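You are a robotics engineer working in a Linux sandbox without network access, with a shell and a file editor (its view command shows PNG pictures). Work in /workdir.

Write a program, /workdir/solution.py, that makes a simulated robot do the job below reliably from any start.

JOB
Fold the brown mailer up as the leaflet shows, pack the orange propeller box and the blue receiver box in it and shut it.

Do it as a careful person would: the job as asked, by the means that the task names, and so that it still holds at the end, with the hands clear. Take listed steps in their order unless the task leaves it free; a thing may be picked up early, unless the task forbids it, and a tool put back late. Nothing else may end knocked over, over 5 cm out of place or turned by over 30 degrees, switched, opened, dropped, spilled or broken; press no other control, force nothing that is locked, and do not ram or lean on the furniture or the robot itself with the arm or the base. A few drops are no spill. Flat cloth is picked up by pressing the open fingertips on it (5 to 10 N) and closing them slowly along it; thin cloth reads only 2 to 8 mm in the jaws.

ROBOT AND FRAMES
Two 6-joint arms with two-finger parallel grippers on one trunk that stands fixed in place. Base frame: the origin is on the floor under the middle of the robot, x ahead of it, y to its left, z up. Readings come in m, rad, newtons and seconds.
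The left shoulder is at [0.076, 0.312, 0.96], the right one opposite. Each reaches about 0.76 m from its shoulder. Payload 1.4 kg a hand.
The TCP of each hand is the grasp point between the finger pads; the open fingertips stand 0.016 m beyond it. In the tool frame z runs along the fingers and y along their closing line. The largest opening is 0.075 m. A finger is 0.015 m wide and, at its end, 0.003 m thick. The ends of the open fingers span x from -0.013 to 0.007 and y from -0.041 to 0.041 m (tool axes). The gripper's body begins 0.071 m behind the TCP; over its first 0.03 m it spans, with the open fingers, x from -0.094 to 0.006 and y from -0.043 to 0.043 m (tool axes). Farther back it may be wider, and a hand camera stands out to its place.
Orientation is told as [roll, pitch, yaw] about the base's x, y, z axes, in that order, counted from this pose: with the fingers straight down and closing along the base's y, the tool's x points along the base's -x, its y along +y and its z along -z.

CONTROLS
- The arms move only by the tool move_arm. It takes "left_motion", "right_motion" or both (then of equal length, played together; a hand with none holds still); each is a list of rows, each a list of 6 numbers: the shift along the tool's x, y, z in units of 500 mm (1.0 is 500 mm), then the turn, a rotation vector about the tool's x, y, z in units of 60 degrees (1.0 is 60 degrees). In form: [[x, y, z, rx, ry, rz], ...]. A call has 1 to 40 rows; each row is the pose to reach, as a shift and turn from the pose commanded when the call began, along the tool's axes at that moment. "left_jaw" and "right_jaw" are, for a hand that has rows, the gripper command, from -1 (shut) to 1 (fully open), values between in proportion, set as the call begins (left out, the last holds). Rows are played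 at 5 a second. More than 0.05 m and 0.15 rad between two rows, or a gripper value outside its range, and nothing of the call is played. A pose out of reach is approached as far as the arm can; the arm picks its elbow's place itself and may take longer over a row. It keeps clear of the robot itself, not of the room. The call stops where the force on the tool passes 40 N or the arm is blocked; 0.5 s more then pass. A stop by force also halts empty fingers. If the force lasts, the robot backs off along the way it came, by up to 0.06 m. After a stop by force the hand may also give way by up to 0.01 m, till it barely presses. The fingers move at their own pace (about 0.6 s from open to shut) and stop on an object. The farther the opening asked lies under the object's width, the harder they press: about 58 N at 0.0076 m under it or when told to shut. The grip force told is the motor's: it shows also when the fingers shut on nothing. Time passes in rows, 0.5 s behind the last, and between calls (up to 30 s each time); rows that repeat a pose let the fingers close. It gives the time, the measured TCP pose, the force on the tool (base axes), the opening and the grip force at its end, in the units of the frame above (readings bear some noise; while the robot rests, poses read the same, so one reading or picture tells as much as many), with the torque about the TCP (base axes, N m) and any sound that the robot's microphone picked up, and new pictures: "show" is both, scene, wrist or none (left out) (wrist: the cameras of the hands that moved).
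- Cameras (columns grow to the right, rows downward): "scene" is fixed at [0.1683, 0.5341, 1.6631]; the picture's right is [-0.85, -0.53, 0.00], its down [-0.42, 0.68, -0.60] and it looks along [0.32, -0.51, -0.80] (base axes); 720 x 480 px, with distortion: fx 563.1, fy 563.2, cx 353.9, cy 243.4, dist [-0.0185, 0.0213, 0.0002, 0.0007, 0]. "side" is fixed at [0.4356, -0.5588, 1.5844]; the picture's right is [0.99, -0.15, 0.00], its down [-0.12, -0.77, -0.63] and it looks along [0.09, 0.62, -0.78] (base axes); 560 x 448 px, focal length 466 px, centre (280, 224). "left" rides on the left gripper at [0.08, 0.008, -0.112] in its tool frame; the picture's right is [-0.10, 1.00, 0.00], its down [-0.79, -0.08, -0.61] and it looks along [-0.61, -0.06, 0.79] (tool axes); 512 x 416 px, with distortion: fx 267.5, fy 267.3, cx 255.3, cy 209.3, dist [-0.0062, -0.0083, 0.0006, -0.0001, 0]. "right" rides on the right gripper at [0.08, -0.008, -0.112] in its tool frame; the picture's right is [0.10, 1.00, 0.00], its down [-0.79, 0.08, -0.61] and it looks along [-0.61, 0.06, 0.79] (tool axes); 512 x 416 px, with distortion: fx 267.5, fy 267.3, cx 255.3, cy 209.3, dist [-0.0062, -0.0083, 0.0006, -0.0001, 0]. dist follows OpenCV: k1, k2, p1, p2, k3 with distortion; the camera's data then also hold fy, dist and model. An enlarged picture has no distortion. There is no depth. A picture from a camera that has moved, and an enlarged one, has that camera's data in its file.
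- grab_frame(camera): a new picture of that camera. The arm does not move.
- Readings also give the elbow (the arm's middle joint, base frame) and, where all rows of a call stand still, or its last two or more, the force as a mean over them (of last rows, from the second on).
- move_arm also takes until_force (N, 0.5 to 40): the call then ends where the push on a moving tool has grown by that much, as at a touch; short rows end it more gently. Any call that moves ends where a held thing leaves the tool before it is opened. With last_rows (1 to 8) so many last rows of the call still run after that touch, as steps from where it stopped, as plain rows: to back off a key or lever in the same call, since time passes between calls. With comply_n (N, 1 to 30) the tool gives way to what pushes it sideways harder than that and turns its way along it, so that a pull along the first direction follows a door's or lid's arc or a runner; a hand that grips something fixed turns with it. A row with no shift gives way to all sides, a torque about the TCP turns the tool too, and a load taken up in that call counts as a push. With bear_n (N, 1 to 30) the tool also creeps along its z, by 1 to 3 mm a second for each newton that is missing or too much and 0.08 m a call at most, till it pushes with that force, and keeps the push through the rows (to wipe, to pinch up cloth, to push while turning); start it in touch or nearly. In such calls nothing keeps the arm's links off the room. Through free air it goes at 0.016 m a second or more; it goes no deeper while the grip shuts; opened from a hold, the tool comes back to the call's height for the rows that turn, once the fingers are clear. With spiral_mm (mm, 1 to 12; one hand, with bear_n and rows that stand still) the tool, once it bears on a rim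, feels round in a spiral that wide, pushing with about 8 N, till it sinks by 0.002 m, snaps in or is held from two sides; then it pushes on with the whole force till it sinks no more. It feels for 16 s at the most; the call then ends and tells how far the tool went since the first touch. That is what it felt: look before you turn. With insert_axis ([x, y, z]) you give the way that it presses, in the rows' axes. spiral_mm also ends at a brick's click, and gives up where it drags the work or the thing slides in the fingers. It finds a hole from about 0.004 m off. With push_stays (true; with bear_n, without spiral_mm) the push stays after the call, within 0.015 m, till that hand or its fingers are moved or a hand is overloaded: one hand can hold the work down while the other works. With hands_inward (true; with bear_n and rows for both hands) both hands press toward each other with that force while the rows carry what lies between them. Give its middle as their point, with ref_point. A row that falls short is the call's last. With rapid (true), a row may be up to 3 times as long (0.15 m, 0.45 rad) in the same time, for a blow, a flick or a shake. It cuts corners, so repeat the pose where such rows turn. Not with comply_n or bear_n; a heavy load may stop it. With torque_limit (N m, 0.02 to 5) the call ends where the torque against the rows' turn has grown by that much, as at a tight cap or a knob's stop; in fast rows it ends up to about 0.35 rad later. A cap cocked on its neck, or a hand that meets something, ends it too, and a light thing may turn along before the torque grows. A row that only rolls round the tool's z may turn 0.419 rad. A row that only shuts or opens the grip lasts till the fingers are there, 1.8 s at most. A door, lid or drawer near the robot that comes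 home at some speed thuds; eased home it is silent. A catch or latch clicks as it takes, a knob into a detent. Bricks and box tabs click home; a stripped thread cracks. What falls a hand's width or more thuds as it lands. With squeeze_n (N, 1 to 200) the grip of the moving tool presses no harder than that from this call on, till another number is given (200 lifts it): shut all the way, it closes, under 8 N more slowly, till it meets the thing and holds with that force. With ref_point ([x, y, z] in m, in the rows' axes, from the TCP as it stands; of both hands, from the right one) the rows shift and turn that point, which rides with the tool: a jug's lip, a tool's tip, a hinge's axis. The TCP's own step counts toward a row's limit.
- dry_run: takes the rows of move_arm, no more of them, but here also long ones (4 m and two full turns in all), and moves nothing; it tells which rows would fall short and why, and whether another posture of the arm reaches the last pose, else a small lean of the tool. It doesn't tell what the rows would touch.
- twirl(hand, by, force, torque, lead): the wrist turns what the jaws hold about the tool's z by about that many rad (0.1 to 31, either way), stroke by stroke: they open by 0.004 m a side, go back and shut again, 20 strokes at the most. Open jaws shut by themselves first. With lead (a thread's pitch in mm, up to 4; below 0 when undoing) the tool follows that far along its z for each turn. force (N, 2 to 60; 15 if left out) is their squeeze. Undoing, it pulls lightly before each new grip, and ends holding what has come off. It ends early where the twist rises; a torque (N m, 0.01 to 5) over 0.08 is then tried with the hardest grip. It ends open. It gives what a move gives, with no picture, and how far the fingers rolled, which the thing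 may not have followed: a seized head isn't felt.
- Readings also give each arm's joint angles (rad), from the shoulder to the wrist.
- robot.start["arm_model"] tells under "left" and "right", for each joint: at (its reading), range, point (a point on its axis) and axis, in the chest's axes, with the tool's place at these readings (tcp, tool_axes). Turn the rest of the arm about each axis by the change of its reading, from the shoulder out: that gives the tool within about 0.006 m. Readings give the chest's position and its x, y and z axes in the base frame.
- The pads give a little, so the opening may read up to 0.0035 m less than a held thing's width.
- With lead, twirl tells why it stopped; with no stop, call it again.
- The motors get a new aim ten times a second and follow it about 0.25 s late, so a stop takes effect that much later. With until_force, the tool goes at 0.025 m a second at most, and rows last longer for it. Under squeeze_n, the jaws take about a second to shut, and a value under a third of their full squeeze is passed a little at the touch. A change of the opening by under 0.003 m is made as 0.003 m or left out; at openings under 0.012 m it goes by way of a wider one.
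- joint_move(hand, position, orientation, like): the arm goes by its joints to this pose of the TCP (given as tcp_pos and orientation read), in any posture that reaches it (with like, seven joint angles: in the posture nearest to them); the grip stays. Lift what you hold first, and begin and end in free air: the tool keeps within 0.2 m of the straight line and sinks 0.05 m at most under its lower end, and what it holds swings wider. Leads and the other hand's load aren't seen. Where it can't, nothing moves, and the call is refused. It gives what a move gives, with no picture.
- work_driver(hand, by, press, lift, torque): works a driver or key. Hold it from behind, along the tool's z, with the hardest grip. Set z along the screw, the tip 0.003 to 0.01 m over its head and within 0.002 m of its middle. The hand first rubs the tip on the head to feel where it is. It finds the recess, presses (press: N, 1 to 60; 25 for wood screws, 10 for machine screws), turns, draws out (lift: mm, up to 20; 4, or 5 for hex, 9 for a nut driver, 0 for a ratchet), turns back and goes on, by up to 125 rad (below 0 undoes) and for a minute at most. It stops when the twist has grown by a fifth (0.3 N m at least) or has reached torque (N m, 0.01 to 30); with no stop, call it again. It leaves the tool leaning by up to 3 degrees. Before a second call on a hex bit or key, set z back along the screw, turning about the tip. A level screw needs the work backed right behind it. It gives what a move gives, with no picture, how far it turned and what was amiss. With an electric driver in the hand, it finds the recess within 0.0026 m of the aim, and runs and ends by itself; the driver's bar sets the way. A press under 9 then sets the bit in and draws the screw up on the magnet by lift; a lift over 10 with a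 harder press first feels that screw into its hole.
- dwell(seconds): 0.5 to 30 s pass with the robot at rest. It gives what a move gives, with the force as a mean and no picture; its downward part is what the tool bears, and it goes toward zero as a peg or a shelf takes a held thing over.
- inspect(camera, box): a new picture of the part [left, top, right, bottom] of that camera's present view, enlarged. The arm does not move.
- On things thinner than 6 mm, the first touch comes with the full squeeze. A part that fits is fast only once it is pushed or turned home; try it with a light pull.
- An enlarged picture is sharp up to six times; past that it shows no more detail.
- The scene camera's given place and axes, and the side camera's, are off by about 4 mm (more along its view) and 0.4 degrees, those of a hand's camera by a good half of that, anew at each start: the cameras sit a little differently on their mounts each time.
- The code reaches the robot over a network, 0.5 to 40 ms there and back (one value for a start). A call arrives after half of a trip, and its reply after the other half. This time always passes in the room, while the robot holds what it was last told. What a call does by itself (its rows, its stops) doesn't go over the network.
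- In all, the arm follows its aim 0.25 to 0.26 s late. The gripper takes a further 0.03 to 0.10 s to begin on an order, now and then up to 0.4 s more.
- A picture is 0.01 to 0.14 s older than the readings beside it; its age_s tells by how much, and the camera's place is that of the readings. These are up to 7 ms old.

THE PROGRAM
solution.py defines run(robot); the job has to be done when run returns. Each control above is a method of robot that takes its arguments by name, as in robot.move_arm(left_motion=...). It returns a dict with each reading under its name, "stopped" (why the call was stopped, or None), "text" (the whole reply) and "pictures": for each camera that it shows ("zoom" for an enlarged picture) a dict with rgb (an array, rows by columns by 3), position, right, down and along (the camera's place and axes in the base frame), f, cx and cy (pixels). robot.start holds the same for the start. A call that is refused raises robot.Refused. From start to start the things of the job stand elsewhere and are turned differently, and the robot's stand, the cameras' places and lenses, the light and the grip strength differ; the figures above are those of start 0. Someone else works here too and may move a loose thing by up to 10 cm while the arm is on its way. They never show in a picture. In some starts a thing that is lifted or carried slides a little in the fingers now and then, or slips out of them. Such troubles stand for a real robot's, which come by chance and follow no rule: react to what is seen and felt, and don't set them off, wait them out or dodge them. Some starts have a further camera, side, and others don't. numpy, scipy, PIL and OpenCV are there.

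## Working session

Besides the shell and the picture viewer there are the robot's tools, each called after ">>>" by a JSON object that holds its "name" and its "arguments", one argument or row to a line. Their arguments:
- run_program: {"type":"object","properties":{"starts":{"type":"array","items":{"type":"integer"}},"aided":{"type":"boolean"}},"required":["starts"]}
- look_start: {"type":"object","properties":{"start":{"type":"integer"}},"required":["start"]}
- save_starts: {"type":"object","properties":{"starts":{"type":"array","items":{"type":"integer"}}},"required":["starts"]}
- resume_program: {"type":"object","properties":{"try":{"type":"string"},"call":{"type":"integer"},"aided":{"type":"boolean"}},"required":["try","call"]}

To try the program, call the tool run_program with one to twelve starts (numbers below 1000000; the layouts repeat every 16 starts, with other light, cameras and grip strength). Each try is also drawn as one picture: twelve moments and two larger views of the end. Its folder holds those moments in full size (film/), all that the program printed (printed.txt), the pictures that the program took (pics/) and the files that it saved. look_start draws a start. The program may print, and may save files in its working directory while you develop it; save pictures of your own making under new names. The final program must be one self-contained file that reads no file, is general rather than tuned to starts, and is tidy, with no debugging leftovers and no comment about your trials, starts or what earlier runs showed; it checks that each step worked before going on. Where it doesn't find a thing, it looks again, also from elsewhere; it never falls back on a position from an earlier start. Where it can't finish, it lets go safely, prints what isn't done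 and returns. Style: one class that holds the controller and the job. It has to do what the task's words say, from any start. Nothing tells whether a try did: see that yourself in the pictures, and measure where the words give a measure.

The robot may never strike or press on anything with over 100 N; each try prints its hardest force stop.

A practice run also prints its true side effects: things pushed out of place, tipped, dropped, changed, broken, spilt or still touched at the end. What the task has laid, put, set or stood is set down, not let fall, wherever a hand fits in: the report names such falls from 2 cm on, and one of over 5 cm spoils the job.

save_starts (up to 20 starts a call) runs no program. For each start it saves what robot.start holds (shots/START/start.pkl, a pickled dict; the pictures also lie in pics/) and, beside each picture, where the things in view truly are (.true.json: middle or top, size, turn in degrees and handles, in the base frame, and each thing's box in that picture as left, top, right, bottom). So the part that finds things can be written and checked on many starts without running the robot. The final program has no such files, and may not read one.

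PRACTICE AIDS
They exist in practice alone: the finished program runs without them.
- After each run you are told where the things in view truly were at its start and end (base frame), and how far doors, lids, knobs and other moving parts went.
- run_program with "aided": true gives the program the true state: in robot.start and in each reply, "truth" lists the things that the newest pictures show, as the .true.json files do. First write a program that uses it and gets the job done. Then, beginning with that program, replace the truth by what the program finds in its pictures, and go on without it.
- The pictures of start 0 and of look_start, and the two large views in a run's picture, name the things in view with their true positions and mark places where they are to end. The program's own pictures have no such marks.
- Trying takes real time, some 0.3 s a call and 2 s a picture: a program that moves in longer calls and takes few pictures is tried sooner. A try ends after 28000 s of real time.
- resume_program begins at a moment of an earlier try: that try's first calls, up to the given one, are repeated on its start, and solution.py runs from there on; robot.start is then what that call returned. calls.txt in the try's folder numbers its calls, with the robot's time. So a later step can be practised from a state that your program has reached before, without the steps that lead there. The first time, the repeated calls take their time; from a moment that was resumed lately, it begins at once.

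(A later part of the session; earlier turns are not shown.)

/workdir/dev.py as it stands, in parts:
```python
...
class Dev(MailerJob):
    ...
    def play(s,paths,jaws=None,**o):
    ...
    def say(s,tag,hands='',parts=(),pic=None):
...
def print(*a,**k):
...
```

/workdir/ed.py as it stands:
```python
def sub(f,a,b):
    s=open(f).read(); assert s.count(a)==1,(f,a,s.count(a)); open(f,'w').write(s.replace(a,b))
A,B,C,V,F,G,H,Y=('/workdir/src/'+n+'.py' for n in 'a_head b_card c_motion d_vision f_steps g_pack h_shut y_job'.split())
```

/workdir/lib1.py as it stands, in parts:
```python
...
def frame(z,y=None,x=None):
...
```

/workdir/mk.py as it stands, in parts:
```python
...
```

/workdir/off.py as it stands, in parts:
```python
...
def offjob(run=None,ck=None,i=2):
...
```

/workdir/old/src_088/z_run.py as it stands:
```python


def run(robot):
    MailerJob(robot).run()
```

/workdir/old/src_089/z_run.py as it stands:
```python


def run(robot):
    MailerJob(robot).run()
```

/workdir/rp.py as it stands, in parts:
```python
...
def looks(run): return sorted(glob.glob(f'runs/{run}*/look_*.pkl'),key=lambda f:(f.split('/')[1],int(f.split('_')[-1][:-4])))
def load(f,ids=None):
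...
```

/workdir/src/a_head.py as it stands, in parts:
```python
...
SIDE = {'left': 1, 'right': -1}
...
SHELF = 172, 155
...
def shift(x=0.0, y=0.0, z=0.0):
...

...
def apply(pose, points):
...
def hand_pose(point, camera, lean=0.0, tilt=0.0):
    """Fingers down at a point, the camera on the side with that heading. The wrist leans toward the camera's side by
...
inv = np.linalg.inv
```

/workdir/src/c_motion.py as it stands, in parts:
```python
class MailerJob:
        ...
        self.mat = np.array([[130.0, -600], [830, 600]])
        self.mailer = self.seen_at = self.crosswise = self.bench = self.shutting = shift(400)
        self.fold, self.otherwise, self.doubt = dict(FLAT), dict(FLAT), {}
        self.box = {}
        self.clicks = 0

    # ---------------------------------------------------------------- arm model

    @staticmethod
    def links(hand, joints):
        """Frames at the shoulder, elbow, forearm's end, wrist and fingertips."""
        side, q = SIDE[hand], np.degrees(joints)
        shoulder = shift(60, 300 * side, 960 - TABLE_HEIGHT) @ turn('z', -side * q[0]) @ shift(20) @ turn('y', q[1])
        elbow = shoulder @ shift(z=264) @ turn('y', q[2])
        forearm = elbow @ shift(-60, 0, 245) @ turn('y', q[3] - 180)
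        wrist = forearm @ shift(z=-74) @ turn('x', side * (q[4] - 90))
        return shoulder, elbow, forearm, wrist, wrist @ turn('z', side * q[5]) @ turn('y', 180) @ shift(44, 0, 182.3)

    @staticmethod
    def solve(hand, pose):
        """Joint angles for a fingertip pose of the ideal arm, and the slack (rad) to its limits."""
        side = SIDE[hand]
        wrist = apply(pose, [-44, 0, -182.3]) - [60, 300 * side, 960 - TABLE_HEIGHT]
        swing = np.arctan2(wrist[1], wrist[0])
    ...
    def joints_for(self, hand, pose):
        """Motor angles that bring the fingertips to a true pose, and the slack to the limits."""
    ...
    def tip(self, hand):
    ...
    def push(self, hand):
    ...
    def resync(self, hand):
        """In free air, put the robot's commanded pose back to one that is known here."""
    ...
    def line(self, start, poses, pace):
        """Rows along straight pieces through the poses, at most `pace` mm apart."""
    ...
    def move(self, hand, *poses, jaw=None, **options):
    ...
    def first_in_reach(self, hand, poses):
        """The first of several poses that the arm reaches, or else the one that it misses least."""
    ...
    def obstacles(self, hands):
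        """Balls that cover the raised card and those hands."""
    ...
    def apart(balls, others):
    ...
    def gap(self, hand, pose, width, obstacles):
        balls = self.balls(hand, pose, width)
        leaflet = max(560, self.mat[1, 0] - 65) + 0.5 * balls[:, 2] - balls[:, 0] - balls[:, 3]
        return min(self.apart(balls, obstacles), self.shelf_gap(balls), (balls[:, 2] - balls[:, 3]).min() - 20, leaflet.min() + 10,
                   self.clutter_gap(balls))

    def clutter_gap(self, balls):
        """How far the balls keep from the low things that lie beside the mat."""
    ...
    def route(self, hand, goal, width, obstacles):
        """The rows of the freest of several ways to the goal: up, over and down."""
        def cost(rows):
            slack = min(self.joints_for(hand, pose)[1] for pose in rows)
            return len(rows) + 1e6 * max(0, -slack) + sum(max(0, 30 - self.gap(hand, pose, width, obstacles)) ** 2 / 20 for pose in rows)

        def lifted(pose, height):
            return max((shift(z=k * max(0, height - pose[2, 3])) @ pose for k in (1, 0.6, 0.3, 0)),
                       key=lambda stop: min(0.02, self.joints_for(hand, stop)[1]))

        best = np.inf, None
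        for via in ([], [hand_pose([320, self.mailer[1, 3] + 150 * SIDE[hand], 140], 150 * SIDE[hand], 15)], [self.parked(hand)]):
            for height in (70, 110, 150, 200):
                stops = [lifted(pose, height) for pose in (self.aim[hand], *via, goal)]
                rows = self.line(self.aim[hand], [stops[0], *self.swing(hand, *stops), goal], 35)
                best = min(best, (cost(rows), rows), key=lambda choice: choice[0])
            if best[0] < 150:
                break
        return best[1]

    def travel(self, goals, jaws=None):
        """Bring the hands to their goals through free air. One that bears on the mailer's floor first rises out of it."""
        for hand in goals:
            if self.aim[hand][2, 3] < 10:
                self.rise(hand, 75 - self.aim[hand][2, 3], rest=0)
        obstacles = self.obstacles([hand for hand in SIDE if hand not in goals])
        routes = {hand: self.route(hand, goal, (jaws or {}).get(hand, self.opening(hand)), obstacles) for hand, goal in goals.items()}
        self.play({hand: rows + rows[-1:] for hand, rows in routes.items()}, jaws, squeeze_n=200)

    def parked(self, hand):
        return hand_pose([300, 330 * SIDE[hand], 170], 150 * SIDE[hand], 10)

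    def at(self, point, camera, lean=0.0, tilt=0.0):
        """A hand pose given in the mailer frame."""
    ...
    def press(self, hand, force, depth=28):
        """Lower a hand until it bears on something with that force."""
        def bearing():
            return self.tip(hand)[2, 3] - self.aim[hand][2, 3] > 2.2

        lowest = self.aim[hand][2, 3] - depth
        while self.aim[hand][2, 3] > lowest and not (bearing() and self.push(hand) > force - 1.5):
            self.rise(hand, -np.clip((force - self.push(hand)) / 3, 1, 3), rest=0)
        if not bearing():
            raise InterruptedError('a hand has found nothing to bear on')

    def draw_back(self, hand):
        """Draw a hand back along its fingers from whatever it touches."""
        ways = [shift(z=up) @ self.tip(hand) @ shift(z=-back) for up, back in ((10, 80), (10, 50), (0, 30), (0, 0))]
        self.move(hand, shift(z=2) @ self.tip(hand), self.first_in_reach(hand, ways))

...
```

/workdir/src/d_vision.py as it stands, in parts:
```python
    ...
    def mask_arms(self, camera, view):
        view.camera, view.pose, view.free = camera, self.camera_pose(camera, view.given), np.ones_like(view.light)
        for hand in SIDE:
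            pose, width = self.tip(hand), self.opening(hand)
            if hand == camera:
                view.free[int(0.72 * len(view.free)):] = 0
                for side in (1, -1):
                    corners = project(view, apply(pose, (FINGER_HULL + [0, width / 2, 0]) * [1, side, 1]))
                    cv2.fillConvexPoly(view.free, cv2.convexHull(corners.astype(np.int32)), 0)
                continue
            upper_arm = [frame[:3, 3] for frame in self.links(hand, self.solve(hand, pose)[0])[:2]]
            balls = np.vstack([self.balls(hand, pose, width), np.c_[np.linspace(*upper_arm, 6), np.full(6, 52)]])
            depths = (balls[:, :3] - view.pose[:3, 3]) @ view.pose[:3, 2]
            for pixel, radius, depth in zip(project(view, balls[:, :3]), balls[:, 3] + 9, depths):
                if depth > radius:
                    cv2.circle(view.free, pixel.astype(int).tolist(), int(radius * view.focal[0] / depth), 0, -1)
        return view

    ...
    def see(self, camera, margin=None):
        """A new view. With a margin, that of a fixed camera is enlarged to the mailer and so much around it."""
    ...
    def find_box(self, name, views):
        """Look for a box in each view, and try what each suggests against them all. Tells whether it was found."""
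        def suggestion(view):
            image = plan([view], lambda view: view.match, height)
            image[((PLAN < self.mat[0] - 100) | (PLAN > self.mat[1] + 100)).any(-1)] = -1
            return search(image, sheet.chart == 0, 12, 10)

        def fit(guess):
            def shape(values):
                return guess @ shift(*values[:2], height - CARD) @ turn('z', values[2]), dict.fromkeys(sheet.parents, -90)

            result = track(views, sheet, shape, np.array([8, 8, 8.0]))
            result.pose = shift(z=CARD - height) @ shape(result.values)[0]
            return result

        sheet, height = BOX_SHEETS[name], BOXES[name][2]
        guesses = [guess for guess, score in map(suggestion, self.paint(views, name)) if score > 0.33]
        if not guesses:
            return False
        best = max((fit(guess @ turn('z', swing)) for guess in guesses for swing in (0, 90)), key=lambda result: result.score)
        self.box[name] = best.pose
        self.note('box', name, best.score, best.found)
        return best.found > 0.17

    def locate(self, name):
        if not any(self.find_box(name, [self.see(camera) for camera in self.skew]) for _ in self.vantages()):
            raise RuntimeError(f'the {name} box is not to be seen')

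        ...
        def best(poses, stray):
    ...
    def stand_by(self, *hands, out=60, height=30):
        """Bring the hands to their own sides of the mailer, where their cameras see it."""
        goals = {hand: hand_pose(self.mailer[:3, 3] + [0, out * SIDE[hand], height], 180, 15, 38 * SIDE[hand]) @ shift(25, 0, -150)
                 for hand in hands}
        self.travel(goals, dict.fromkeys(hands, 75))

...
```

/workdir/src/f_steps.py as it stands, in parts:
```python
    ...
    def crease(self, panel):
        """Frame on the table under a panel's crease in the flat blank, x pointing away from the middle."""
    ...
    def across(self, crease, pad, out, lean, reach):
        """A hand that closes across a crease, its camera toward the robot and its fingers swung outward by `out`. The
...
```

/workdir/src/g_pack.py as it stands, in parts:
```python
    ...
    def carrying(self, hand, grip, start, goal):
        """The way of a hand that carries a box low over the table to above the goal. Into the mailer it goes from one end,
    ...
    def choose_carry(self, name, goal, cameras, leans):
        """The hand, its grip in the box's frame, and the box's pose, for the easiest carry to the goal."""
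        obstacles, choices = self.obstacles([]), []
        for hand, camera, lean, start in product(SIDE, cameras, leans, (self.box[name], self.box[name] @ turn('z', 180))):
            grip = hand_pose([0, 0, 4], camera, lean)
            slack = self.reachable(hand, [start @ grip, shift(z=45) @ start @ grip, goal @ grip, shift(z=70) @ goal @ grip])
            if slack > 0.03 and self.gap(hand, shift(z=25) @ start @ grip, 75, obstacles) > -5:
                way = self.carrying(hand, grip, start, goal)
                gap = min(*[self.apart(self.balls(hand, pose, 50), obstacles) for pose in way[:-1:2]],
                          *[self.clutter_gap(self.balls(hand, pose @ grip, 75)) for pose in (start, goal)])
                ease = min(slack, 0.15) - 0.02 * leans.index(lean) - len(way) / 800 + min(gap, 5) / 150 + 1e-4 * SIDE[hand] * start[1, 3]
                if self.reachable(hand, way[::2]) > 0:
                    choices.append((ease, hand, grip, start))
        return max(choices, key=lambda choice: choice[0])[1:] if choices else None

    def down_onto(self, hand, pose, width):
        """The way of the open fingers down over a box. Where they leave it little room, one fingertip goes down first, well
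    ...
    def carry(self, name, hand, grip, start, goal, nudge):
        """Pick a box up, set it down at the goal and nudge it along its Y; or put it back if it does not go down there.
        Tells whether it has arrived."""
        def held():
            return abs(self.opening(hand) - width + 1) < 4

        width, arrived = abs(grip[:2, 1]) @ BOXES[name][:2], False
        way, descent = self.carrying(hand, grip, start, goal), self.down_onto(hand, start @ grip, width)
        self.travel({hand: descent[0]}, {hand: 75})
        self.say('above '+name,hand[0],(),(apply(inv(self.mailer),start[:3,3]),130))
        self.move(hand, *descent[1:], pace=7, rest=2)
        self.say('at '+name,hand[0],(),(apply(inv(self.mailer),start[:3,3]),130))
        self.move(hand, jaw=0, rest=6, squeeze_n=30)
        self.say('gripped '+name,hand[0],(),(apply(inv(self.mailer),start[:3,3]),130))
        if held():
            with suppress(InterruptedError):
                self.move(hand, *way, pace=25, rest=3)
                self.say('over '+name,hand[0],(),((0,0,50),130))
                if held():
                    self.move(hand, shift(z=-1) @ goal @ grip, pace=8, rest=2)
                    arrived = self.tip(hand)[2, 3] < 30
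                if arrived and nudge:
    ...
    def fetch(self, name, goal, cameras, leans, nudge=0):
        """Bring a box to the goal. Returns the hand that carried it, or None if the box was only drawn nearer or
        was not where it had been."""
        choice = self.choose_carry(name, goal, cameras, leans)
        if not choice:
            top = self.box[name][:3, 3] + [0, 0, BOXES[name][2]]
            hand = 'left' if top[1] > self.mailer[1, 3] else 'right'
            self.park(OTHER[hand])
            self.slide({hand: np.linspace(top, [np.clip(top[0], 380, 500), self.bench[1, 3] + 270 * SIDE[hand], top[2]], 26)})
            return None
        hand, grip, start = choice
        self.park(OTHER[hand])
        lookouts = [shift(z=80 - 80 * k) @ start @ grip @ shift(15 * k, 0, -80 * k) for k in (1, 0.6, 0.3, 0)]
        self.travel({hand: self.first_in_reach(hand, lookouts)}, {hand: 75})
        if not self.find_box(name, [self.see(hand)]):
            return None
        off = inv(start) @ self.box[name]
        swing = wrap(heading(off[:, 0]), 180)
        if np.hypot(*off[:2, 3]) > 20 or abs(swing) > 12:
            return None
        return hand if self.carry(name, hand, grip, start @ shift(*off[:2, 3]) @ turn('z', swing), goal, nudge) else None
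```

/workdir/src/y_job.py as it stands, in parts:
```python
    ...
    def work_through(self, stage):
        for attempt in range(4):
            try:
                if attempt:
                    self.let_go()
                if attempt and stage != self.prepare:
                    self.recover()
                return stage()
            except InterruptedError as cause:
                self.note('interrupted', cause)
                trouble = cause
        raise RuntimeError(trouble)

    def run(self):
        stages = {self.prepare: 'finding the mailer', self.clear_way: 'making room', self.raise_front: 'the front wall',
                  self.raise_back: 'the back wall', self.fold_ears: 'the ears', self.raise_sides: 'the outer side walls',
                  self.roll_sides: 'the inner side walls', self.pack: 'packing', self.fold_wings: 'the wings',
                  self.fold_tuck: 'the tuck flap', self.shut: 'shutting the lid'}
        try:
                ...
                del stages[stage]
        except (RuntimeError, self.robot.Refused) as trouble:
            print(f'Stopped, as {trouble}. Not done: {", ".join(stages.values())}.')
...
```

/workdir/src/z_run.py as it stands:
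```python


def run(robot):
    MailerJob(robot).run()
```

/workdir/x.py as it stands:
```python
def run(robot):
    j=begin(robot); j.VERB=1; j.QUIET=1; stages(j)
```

```bash
cd /workdir; cat off.py | head -60; python - <<'E'
exec(open('rp.py').read())
j=offjob('089_start51','fold_ears')
hand='right'; crease=j.crease('right outer')
goal=j.across(crease,[123,0,3],-30,20,18)
ob=j.obstacles(['left'])
rows=j.route(hand,goal,36,ob)
for i,r in enumerate(rows): print(i+1,(inv(j.mailer)@r)[:3,3],round(j.gap(hand,r,36,ob)),np.round(j.joints_for(hand,r)[0],2).tolist())
E
```

```text
import glob,pickle,sys
exec(''.join(open(f).read() for f in sorted(glob.glob('/workdir/src/*.py')) if not f.endswith('z_run.py'))+"\nCK=''\n"+open('/workdir/dev.py').read())
class Stub:
    Refused=Exception
    def __init__(s,i): s.start=pickle.load(open(f'/workdir/shots/{i}/start.pkl','rb'))
def drawj(j,clouds,ang,c=(0,0,100),half=240,px=400):
    T=pframes(ang); out=[]
    for V in (np.array([[1,0,0],[0,1,0]]),np.array([[1,0,0],[0,0,1]]),np.array([[0,1,0],[0,0,1]])):
        im=np.full((px,px,3),255,np.uint8); f=lambda P:(((P-c)@V.T)*[1,-1]*px/2/half+px/2).astype(np.int32)
        for P,col in zip(clouds,((0,0,255),(255,0,0),(0,160,0))):
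            for u in f(apply(inv(j.mailer),P)): cv2.circle(im,tuple(map(int,u)),0,col,-1)
        for n in PANELS: cv2.polylines(im,[f(apply(T[n],PANELS[n][3]))],True,(0,90,150),1,cv2.LINE_AA)
        out.append(im)
    return np.hstack(out)
def report(j,tag,ang,**hands):
    P={h:cloud(j,h,T,w) for h,(T,w) in hands.items()}
    print(tag,*[f"{h[0]}: slack {j.joints_for(h,hands[h][0])[1]:.2f} shelf {shelfgap(P[h]):.0f} z {P[h][len(_F)*2:,2].min():.0f} {cardgap(j,P[h],ang)}" for h in P],*(['gap',round(cKDTree(P['left']).query(P['right'])[0].min())] if len(P)>1 else []))
    return list(P.values())
class Off(Dev):
    """ideal robot, no physics"""
    def play(s,paths,jaws=None,**o):
        n=max(map(len,paths.values())); w={h:(jaws or {}).get(h,s.opening(h)) for h in SIDE}; lo=dict(gap=999,shelf=999,slack=9); s.robot.n+=1
        for i in sorted({*range(0,n,2),n-1}):
            T={h:paths[h][min(i,len(paths[h])-1)] if h in paths else s.aim[h] for h in SIDE}
            P={h:cloud(s,h,T[h],w[h]) for h in SIDE}
            lo['gap']=min(lo['gap'],cKDTree(P['left']).query(P['right'][::2],distance_upper_bound=40)[0].min())
            for h in paths: lo['shelf']=min(lo['shelf'],shelfgap(P[h])); lo['slack']=min(lo['slack'],s.joints_for(h,T[h])[1])
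        if lo['gap']<14 or lo['shelf']<6 or lo['slack']<.04:
            import traceback; print('WARN',[f'{f.name}:{f.lineno}' for f in traceback.extract_stack()[-5:-1]],list(paths),{k:round(float(v),2) for k,v in lo.items()})
        for h in paths: s.aim[h]=paths[h][-1]; s.reply[h+'_grip_width']=w[h]/1000
        return True
    def tip(s,h): return s.aim[h] if hasattr(s,'aim') else MailerJob.tip(s,h)
    def press(s,*a,**k): return True
    def say(s,*a,**k): pass
    def cheat(s,*a,**k): pass
    def resync(s,h): pass
    def check(s,n): pass
def offjob(run=None,ck=None,i=2):
    st=Stub(i); st.dwell=lambda **k:None; j=Off(Proxy(st)); j.reply=dict(j.reply)
    if run:
        d=pickle.load(open(glob.glob(f'/workdir/runs/{run}*/ck_{ck}.pkl')[0],'rb')); j.reply={}; restore(j,d)
    return j
1 [144.4 -63.4 150. ] 52 [0.3, 0.13, 2.18, 0.35, 1.05, 0.49]
2 [160.7 -42.3 150. ] 66 [0.25, 0.17, 2.12, 0.39, 1.08, 0.44]
3 [177.1 -21.1 150. ] 84 [0.22, 0.21, 2.05, 0.43, 1.12, 0.39]
4 [193.4   0.  150. ] 102 [0.18, 0.25, 1.97, 0.47, 1.16, 0.35]
5 [193.4   0.  115.5] 84 [0.18, 0.31, 2.05, 0.33, 1.16, 0.35]
6 [193.4   0.   81. ] 49 [0.19, 0.39, 2.1, 0.2, 1.16, 0.35]
7 [193.4   0.   46.5] 15 [0.19, 0.48, 2.14, 0.07, 1.16, 0.35]
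8 [193.4   0.   12. ] -20 [0.19, 0.59, 2.16, -0.06, 1.16, 0.35]
```

```bash
cd /workdir; sed -n 1,12p runs/089_start46/log.txt | cut -c1-150; sed -n 60,72p runs/089_start46/calls.txt; sed -n 52,62p runs/088_start31/log.txt | cut -c1-150;  sed -n 544,553p runs/088_start31/calls.txt; sed -n 4,10p runs/086_start20/log.txt | cut -c1-150; sed -n 80,88p runs/086_start20/calls.txt
```

```text
sights 25 worst ['ri28', 'ri59', 'ri61']
CK prepare 52 t 107.1
57 box blue 34.78 0.32 [-2.5 -2.8] 0
62 box orange 62.74 0.48 [-1.8 -0.5] 0
FAR 66 left [ 23.2 -16.5 -35. ] [ 1.  0. -1.]
72 box orange 65.57 0.54 [-2.2 -0.2] 0
75 box orange 12.17 0.17 [-3.6  1.1] 1
80 box orange 65.34 0.54 [-2.3 -0.3] 0
83 box orange 12.76 0.22 [-3.   0.8] 1
86 above orange l -317,63,37 e 0,0,1 F 0,-3,1 w 75 box 15,-2,24 tilt 0
88 at orange l -318,63,5 e 0,0,1 F 1,-1,2 w 75 box -4,-2,-1 tilt 0
90 gripped orange l -317,63,5 e 0,0,1 F 1,-1,1 w 37 box -5,-2,-1 tilt 0
60 129.0 s grab_frame
61 129.1 s grab_frame
62 129.1 s grab_frame
63 133.5 s move_arm
64 138.7 s move_arm
65 146.0 s move_arm
66 147.4 s move_arm
67 148.1 s joint_move
68 151.5 s move_arm
69 151.5 s grab_frame
70 151.6 s grab_frame
71 151.6 s grab_frame
72 151.6 s grab_frame
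527 z15 r 85,3,14 e 2,3,10 F 2,-3,21 w 6 | 90,90,90 | 0,3,0,0
531 off r 86,2,86 e 1,-1,-1 F 1,-1,-1 w 30 | 90,90,89,89,89,89,89 | 1,3,0,0
534 look ic 0.48 [ 0.2 -1. ] 0 {'left front ear': -9}
CK roll_sides 534 t 904.9
540 packed orange 0,0,0,0
545 box orange 42.82 0.47 [ 0.8 -0.9] 0
FAR 549 left [ 11.3  -4.5 -29.3] [ 0. -0. -1.]
555 packed orange 0,0,0,0
560 box orange 64.91 0.47 [ 0.5 -2. ] -1
563 box orange 70.44 0.32 [ 0.4 -2.3] -1
565 above orange l -261,89,37 e -1,-1,1 F 0,-1,0 w 75 box 4,0,29 tilt 0
544 917.9 s grab_frame
545 917.9 s grab_frame
546 921.0 s move_arm
547 927.0 s move_arm
548 934.3 s move_arm
549 935.7 s move_arm
550 936.4 s joint_move
551 940.1 s move_arm
552 940.1 s grab_frame
553 940.1 s grab_frame
65 box orange 0.49 0.41 [-2.5  0.6] 0
68 box orange 0.78 0.30 [-3.3  2. ] 0
73 gripped orange l -89,-216,5 e 0,-1,1 F 1,0,1 w 0 box 27,-82,-10 tilt 0
80 box orange 0.64 0.43 [-2.1 -0.6] 0
FAR 84 left [  3.9 -13.2 -22.6] [-0. -0. -1.]
90 box orange 0.49 0.40 [-2.   0.8] 0
93 box orange 0.78 0.28 [-2.8  1.7] 0
80 163.8 s grab_frame
81 165.7 s move_arm
82 171.4 s move_arm
83 178.7 s move_arm
84 180.1 s move_arm
85 180.8 s joint_move
86 184.0 s move_arm
87 184.0 s grab_frame
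88 184.0 s grab_frame
```

```bash
cd /workdir; sed -n 340,356p runs/089_start37/calls.txt; ls runs/089_start37 | head -80 | tr '\n' ' '; sed -n 31p runs/089_start37/log.txt
```

```text
340 607.6 s move_arm
341 607.6 s grab_frame
342 607.6 s inspect
343 607.7 s inspect
344 612.9 s move_arm
345 616.9 s move_arm
346 617.6 s move_arm
347 618.4 s move_arm
348 619.1 s move_arm
349 619.8 s move_arm
350 620.6 s move_arm
351 621.3 s move_arm
352 622.1 s move_arm
353 623.5 s move_arm
354 625.4 s move_arm
355 626.8 s move_arm
356 628.7 s move_arm
cal_54.pkl calls.txt ck_clear_way.pkl ck_fold_ears.pkl ck_fold_tuck.pkl ck_fold_wings.pkl ck_pack.pkl ck_prepare.pkl ck_raise_back.pkl ck_raise_front.pkl ck_raise_sides.pkl ck_roll_sides.pkl ck_shut.pkl film film.png log.txt look_106.pkl look_127.pkl look_150.pkl look_159.pkl look_175.pkl look_179.pkl look_198.pkl look_217.pkl look_228.pkl look_258.pkl look_270.pkl look_282.pkl look_302.pkl look_322.pkl look_343.pkl look_361.pkl look_366.pkl look_376.pkl look_385.pkl look_394.pkl look_405.pkl look_414.pkl look_423.pkl look_441.pkl look_455.pkl look_473.pkl look_484.pkl look_495.pkl look_517.pkl look_530.pkl look_559.pkl look_565.pkl look_594.pkl look_599.pkl look_614.pkl look_640.pkl look_652.pkl look_670.pkl look_682.pkl look_701.pkl look_713.pkl look_73.pkl look_731.pkl look_742.pkl look_760.pkl look_766.pkl look_771.pkl look_780.pkl look_784.pkl look_788.pkl look_802.pkl look_816.pkl look_83.pkl look_94.pkl pics printed.txt solution.py STOP 352 stopped in row 1 (right hand): the force on the tool passed its limit at 40 N (the readings are from after the stop); the commanded pose is now the me
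```

```bash
cd /workdir; cp -r src old/src_089b 2>/dev/null; python - <<'E'
from ed import *
sub(C,'''    @staticmethod
    def shelf_gap(balls):
        return (np.maximum(balls[:, 0] - SHELF[0], balls[:, 2] - SHELF[1]) - balls[:, 3]).min()

    def reachable(self, hand, poses):
        """The least slack along the poses; negative also where the hand would come near the robot's own shelf."""
        return min(min(self.joints_for(hand, pose)[1], self.shelf_gap(self.balls(hand, pose, 20)) / 100 - 0.08) for pose in poses)
''','''    def upper_arm(self, hand, pose):
        shoulder, elbow, *_ = self.links(hand, self.solve(hand, pose)[0])
        return np.c_[np.linspace(shoulder[:3, 3], elbow[:3, 3], 6), np.full(6, 48)]

    def body_gap(self, hand, pose, balls):
        """How far a hand's balls keep from the robot's own shelf and from its upper arm."""
        shelf = np.maximum(balls[:, 0] - SHELF[0], balls[:, 2] - SHELF[1]) - balls[:, 3]
        return min(shelf.min(), self.apart(balls[:-5], self.upper_arm(hand, pose)))

    def reachable(self, hand, poses):
        """The least slack along the poses; negative also where the hand would come near the robot itself."""
        return min(min(self.joints_for(hand, pose)[1], self.body_gap(hand, pose, self.balls(hand, pose, 20)) / 100 - 0.08)
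                   for pose in poses)
''')
sub(C,'''        return min(self.apart(balls, obstacles), self.shelf_gap(balls), (balls[:, 2] - balls[:, 3]).min() - 20, leaflet.min() + 10,
                   self.clutter_gap(balls))''','''        return min(self.apart(balls, obstacles), self.body_gap(hand, pose, balls), (balls[:, 2] - balls[:, 3]).min() - 20,
                   leaflet.min() + 10, self.clutter_gap(balls))''')
sub(C,'''        """The rows of the freest of several ways to the goal: up, over and down."""''','''        """The rows of the freest of several ways to the goal: up, over and down, slowing at the end."""''')
sub(C,'''        return best[1]
''','''        return best[1][:-1] + self.line(best[1][-2], [goal], 12)
''')
sub(C,'''        self.play({hand: rows + rows[-1:] for hand, rows in routes.items()}, jaws, squeeze_n=200)
''','''        self.play({hand: rows + rows[-1:] for hand, rows in routes.items()}, jaws, squeeze_n=200)
        if any(np.linalg.norm((self.tip(hand) - goal)[:3, 3]) > 22 for hand, goal in goals.items()):
            for hand in goals:
                self.resync(hand)
            raise InterruptedError('an arm has halted on its way')
''')
sub(C,'''            return self.tip(hand)[2, 3] - self.aim[hand][2, 3] > 2.2
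''','''            return self.tip(hand)[2, 3] - self.aim[hand][2, 3] > 2.2 or self.push(hand) > 26
''')
sub(C,"(force - self.push(hand)) / 3, 1, 3)","(force - self.push(hand)) / 4, 1, 3)")
sub(V,'''            upper_arm = [frame[:3, 3] for frame in self.links(hand, self.solve(hand, pose)[0])[:2]]
            balls = np.vstack([self.balls(hand, pose, width), np.c_[np.linspace(*upper_arm, 6), np.full(6, 52)]])
''','''            balls = np.vstack([self.balls(hand, pose, width), self.upper_arm(hand, pose)])
''')
sub(V,'''        goals = {hand: hand_pose(self.mailer[:3, 3] + [0, out * SIDE[hand], height], 180, 15, 38 * SIDE[hand]) @ shift(25, 0, -150)
                 for hand in hands}''','''        x, y = max(350, self.mailer[0, 3]), self.mailer[1, 3]
        goals = {hand: hand_pose([x, y + out * SIDE[hand], height], 180, 15, 38 * SIDE[hand]) @ shift(25, 0, -150) for hand in hands}''')
sub(V,'''        """Look for a box in each view, and try what each suggests against them all. Tells whether it was found."""''','''        """Look for a box in each view, and try what each suggests against them all. Returns the share of its outline that
        was found."""''')
sub(V,'''        if not guesses:
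            return False''','''        if not guesses:
            return 0''')
sub(V,"        return best.found > 0.17\n","        return best.found\n")
sub(V,"self.find_box(name, [self.see(camera) for camera in self.skew]) for _ in","self.find_box(name, [self.see(camera) for camera in self.skew]) > 0.17 for _ in")
sub(G,"hand_pose([0, 0, 4], camera, lean)","hand_pose([0, 0, 6], camera, lean)")
sub(G,'''        way, descent = self.carrying(hand, grip, start, goal), self.down_onto(hand, start @ grip, width)
        self.travel({hand: descent[0]}, {hand: 75})
        self.say('above '+name,hand[0],(),(apply(inv(self.mailer),start[:3,3]),130))
        self.move(hand, *descent[1:], pace=7, rest=2)
        self.say('at '+name,hand[0],(),(apply(inv(self.mailer),start[:3,3]),130))
        self.move(hand, jaw=0, rest=6, squeeze_n=30)
''','''        way = self.carrying(hand, grip, start, goal)
        self.move(hand, *self.down_onto(hand, start @ grip, width), pace=7, rest=2)
        self.say('at '+name,hand[0],(),(apply(inv(self.mailer),start[:3,3]),130))
        if self.tip(hand)[2, 3] < self.aim[hand][2, 3] + 5:
            self.move(hand, jaw=0, rest=6, squeeze_n=30)
''')
sub(G,'''        lookouts = [shift(z=80 - 80 * k) @ start @ grip @ shift(15 * k, 0, -80 * k) for k in (1, 0.6, 0.3, 0)]
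        self.travel({hand: self.first_in_reach(hand, lookouts)}, {hand: 75})
        if not self.find_box(name, [self.see(hand)]):
            return None
''','''        self.travel({hand: shift(z=38) @ start @ grip}, {hand: 75})
        if self.find_box(name, [self.see(hand)]) < 0.08:
            return None
''')
sub(Y,"except InterruptedError as cause:","except (InterruptedError, self.robot.Refused) as cause:")
sub(Y,"except (RuntimeError, self.robot.Refused) as trouble:","except RuntimeError as trouble:")
E
grep -n "first_in_reach\|shelf_gap" src/*.py dev.py; cat > t5.py <<'E'
exec(open('rp.py').read())
# distribution of own-arm gap over logged looks
out=[]
for f in looks('08[89]'):
    d=pickle.load(open(f,'rb')); j=object.__new__(Dev); j.__dict__.update(d['state'])
    for h in SIDE:
        p=j.aim[h]; b=j.balls(h,p,20); out.append((j.apart(b[:-5],j.upper_arm(h,p)),f,h))
out.sort(); print([(round(a),f.split('/')[1][4:],f.split('_')[-1],h) for a,f,h in out[:25]])
E
python t5.py
```

```text
src/c_motion.py:179:    def first_in_reach(self, hand, poses):
src/c_motion.py:269:        self.move(hand, shift(z=2) @ self.tip(hand), self.first_in_reach(hand, ways))
[(-19, 'start27', '93.pkl', 'right'), (-15, 'start43', '93.pkl', 'right'), (15, 'start49', '76.pkl', 'right'), (16, 'start43', '296.pkl', 'right'), (16, 'start43', '307.pkl', 'right'), (16, 'start43', '254.pkl', 'right'), (16, 'start43', '276.pkl', 'right'), (17, 'start49', '85.pkl', 'left'), (18, 'start51', '94.pkl', 'left'), (19, 'start27', '228.pkl', 'right'), (19, 'start27', '241.pkl', 'right'), (19, 'start27', '207.pkl', 'right'), (20, 'start38', '104.pkl', 'right'), (22, 'start51', '104.pkl', 'right'), (22, 'start51', '114.pkl', 'right'), (23, 'start43', '226.pkl', 'left'), (23, 'start43', '234.pkl', 'left'),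 (26, 'start43', '337.pkl', 'left'), (26, 'start23', '147.pkl', 'left'), (26, 'start23', '158.pkl', 'left'), (26, 'start49', '168.pkl', 'right'), (26, 'start49', '179.pkl', 'right'), (26, 'start43', '204.pkl', 'left'), (26, 'start23', '125.pkl', 'left'), (26, 'start49', '148.pkl', 'right')]
```

```bash
cd /workdir; python - <<'E'
from ed import *
sub(C,'''    def first_in_reach(self, hand, poses):
        """The first of several poses that the arm reaches, or else the one that it misses least."""
        return max(poses, key=lambda pose: min(0.02, self.reachable(hand, [pose])))

''','')
sub(C,'''        """Draw a hand back along its fingers from whatever it touches."""
        ways = [shift(z=up) @ self.tip(hand) @ shift(z=-back) for up, back in ((10, 80), (10, 50), (0, 30), (0, 0))]
        self.move(hand, shift(z=2) @ self.tip(hand), self.first_in_reach(hand, ways))''','''        """Draw a hand back along its fingers from whatever it touches, as far as the arm reaches."""
        ends = [shift(z=up) @ self.tip(hand) @ shift(z=-back) for up, back in ((10, 80), (10, 50), (0, 30), (0, 0))]
        self.move(hand, shift(z=2) @ self.tip(hand), max(ends, key=lambda end: min(0.02, self.reachable(hand, [end]))))''')
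E
python mk.py x.py; cp -r src old/src_090
```

```text
(no output)
```

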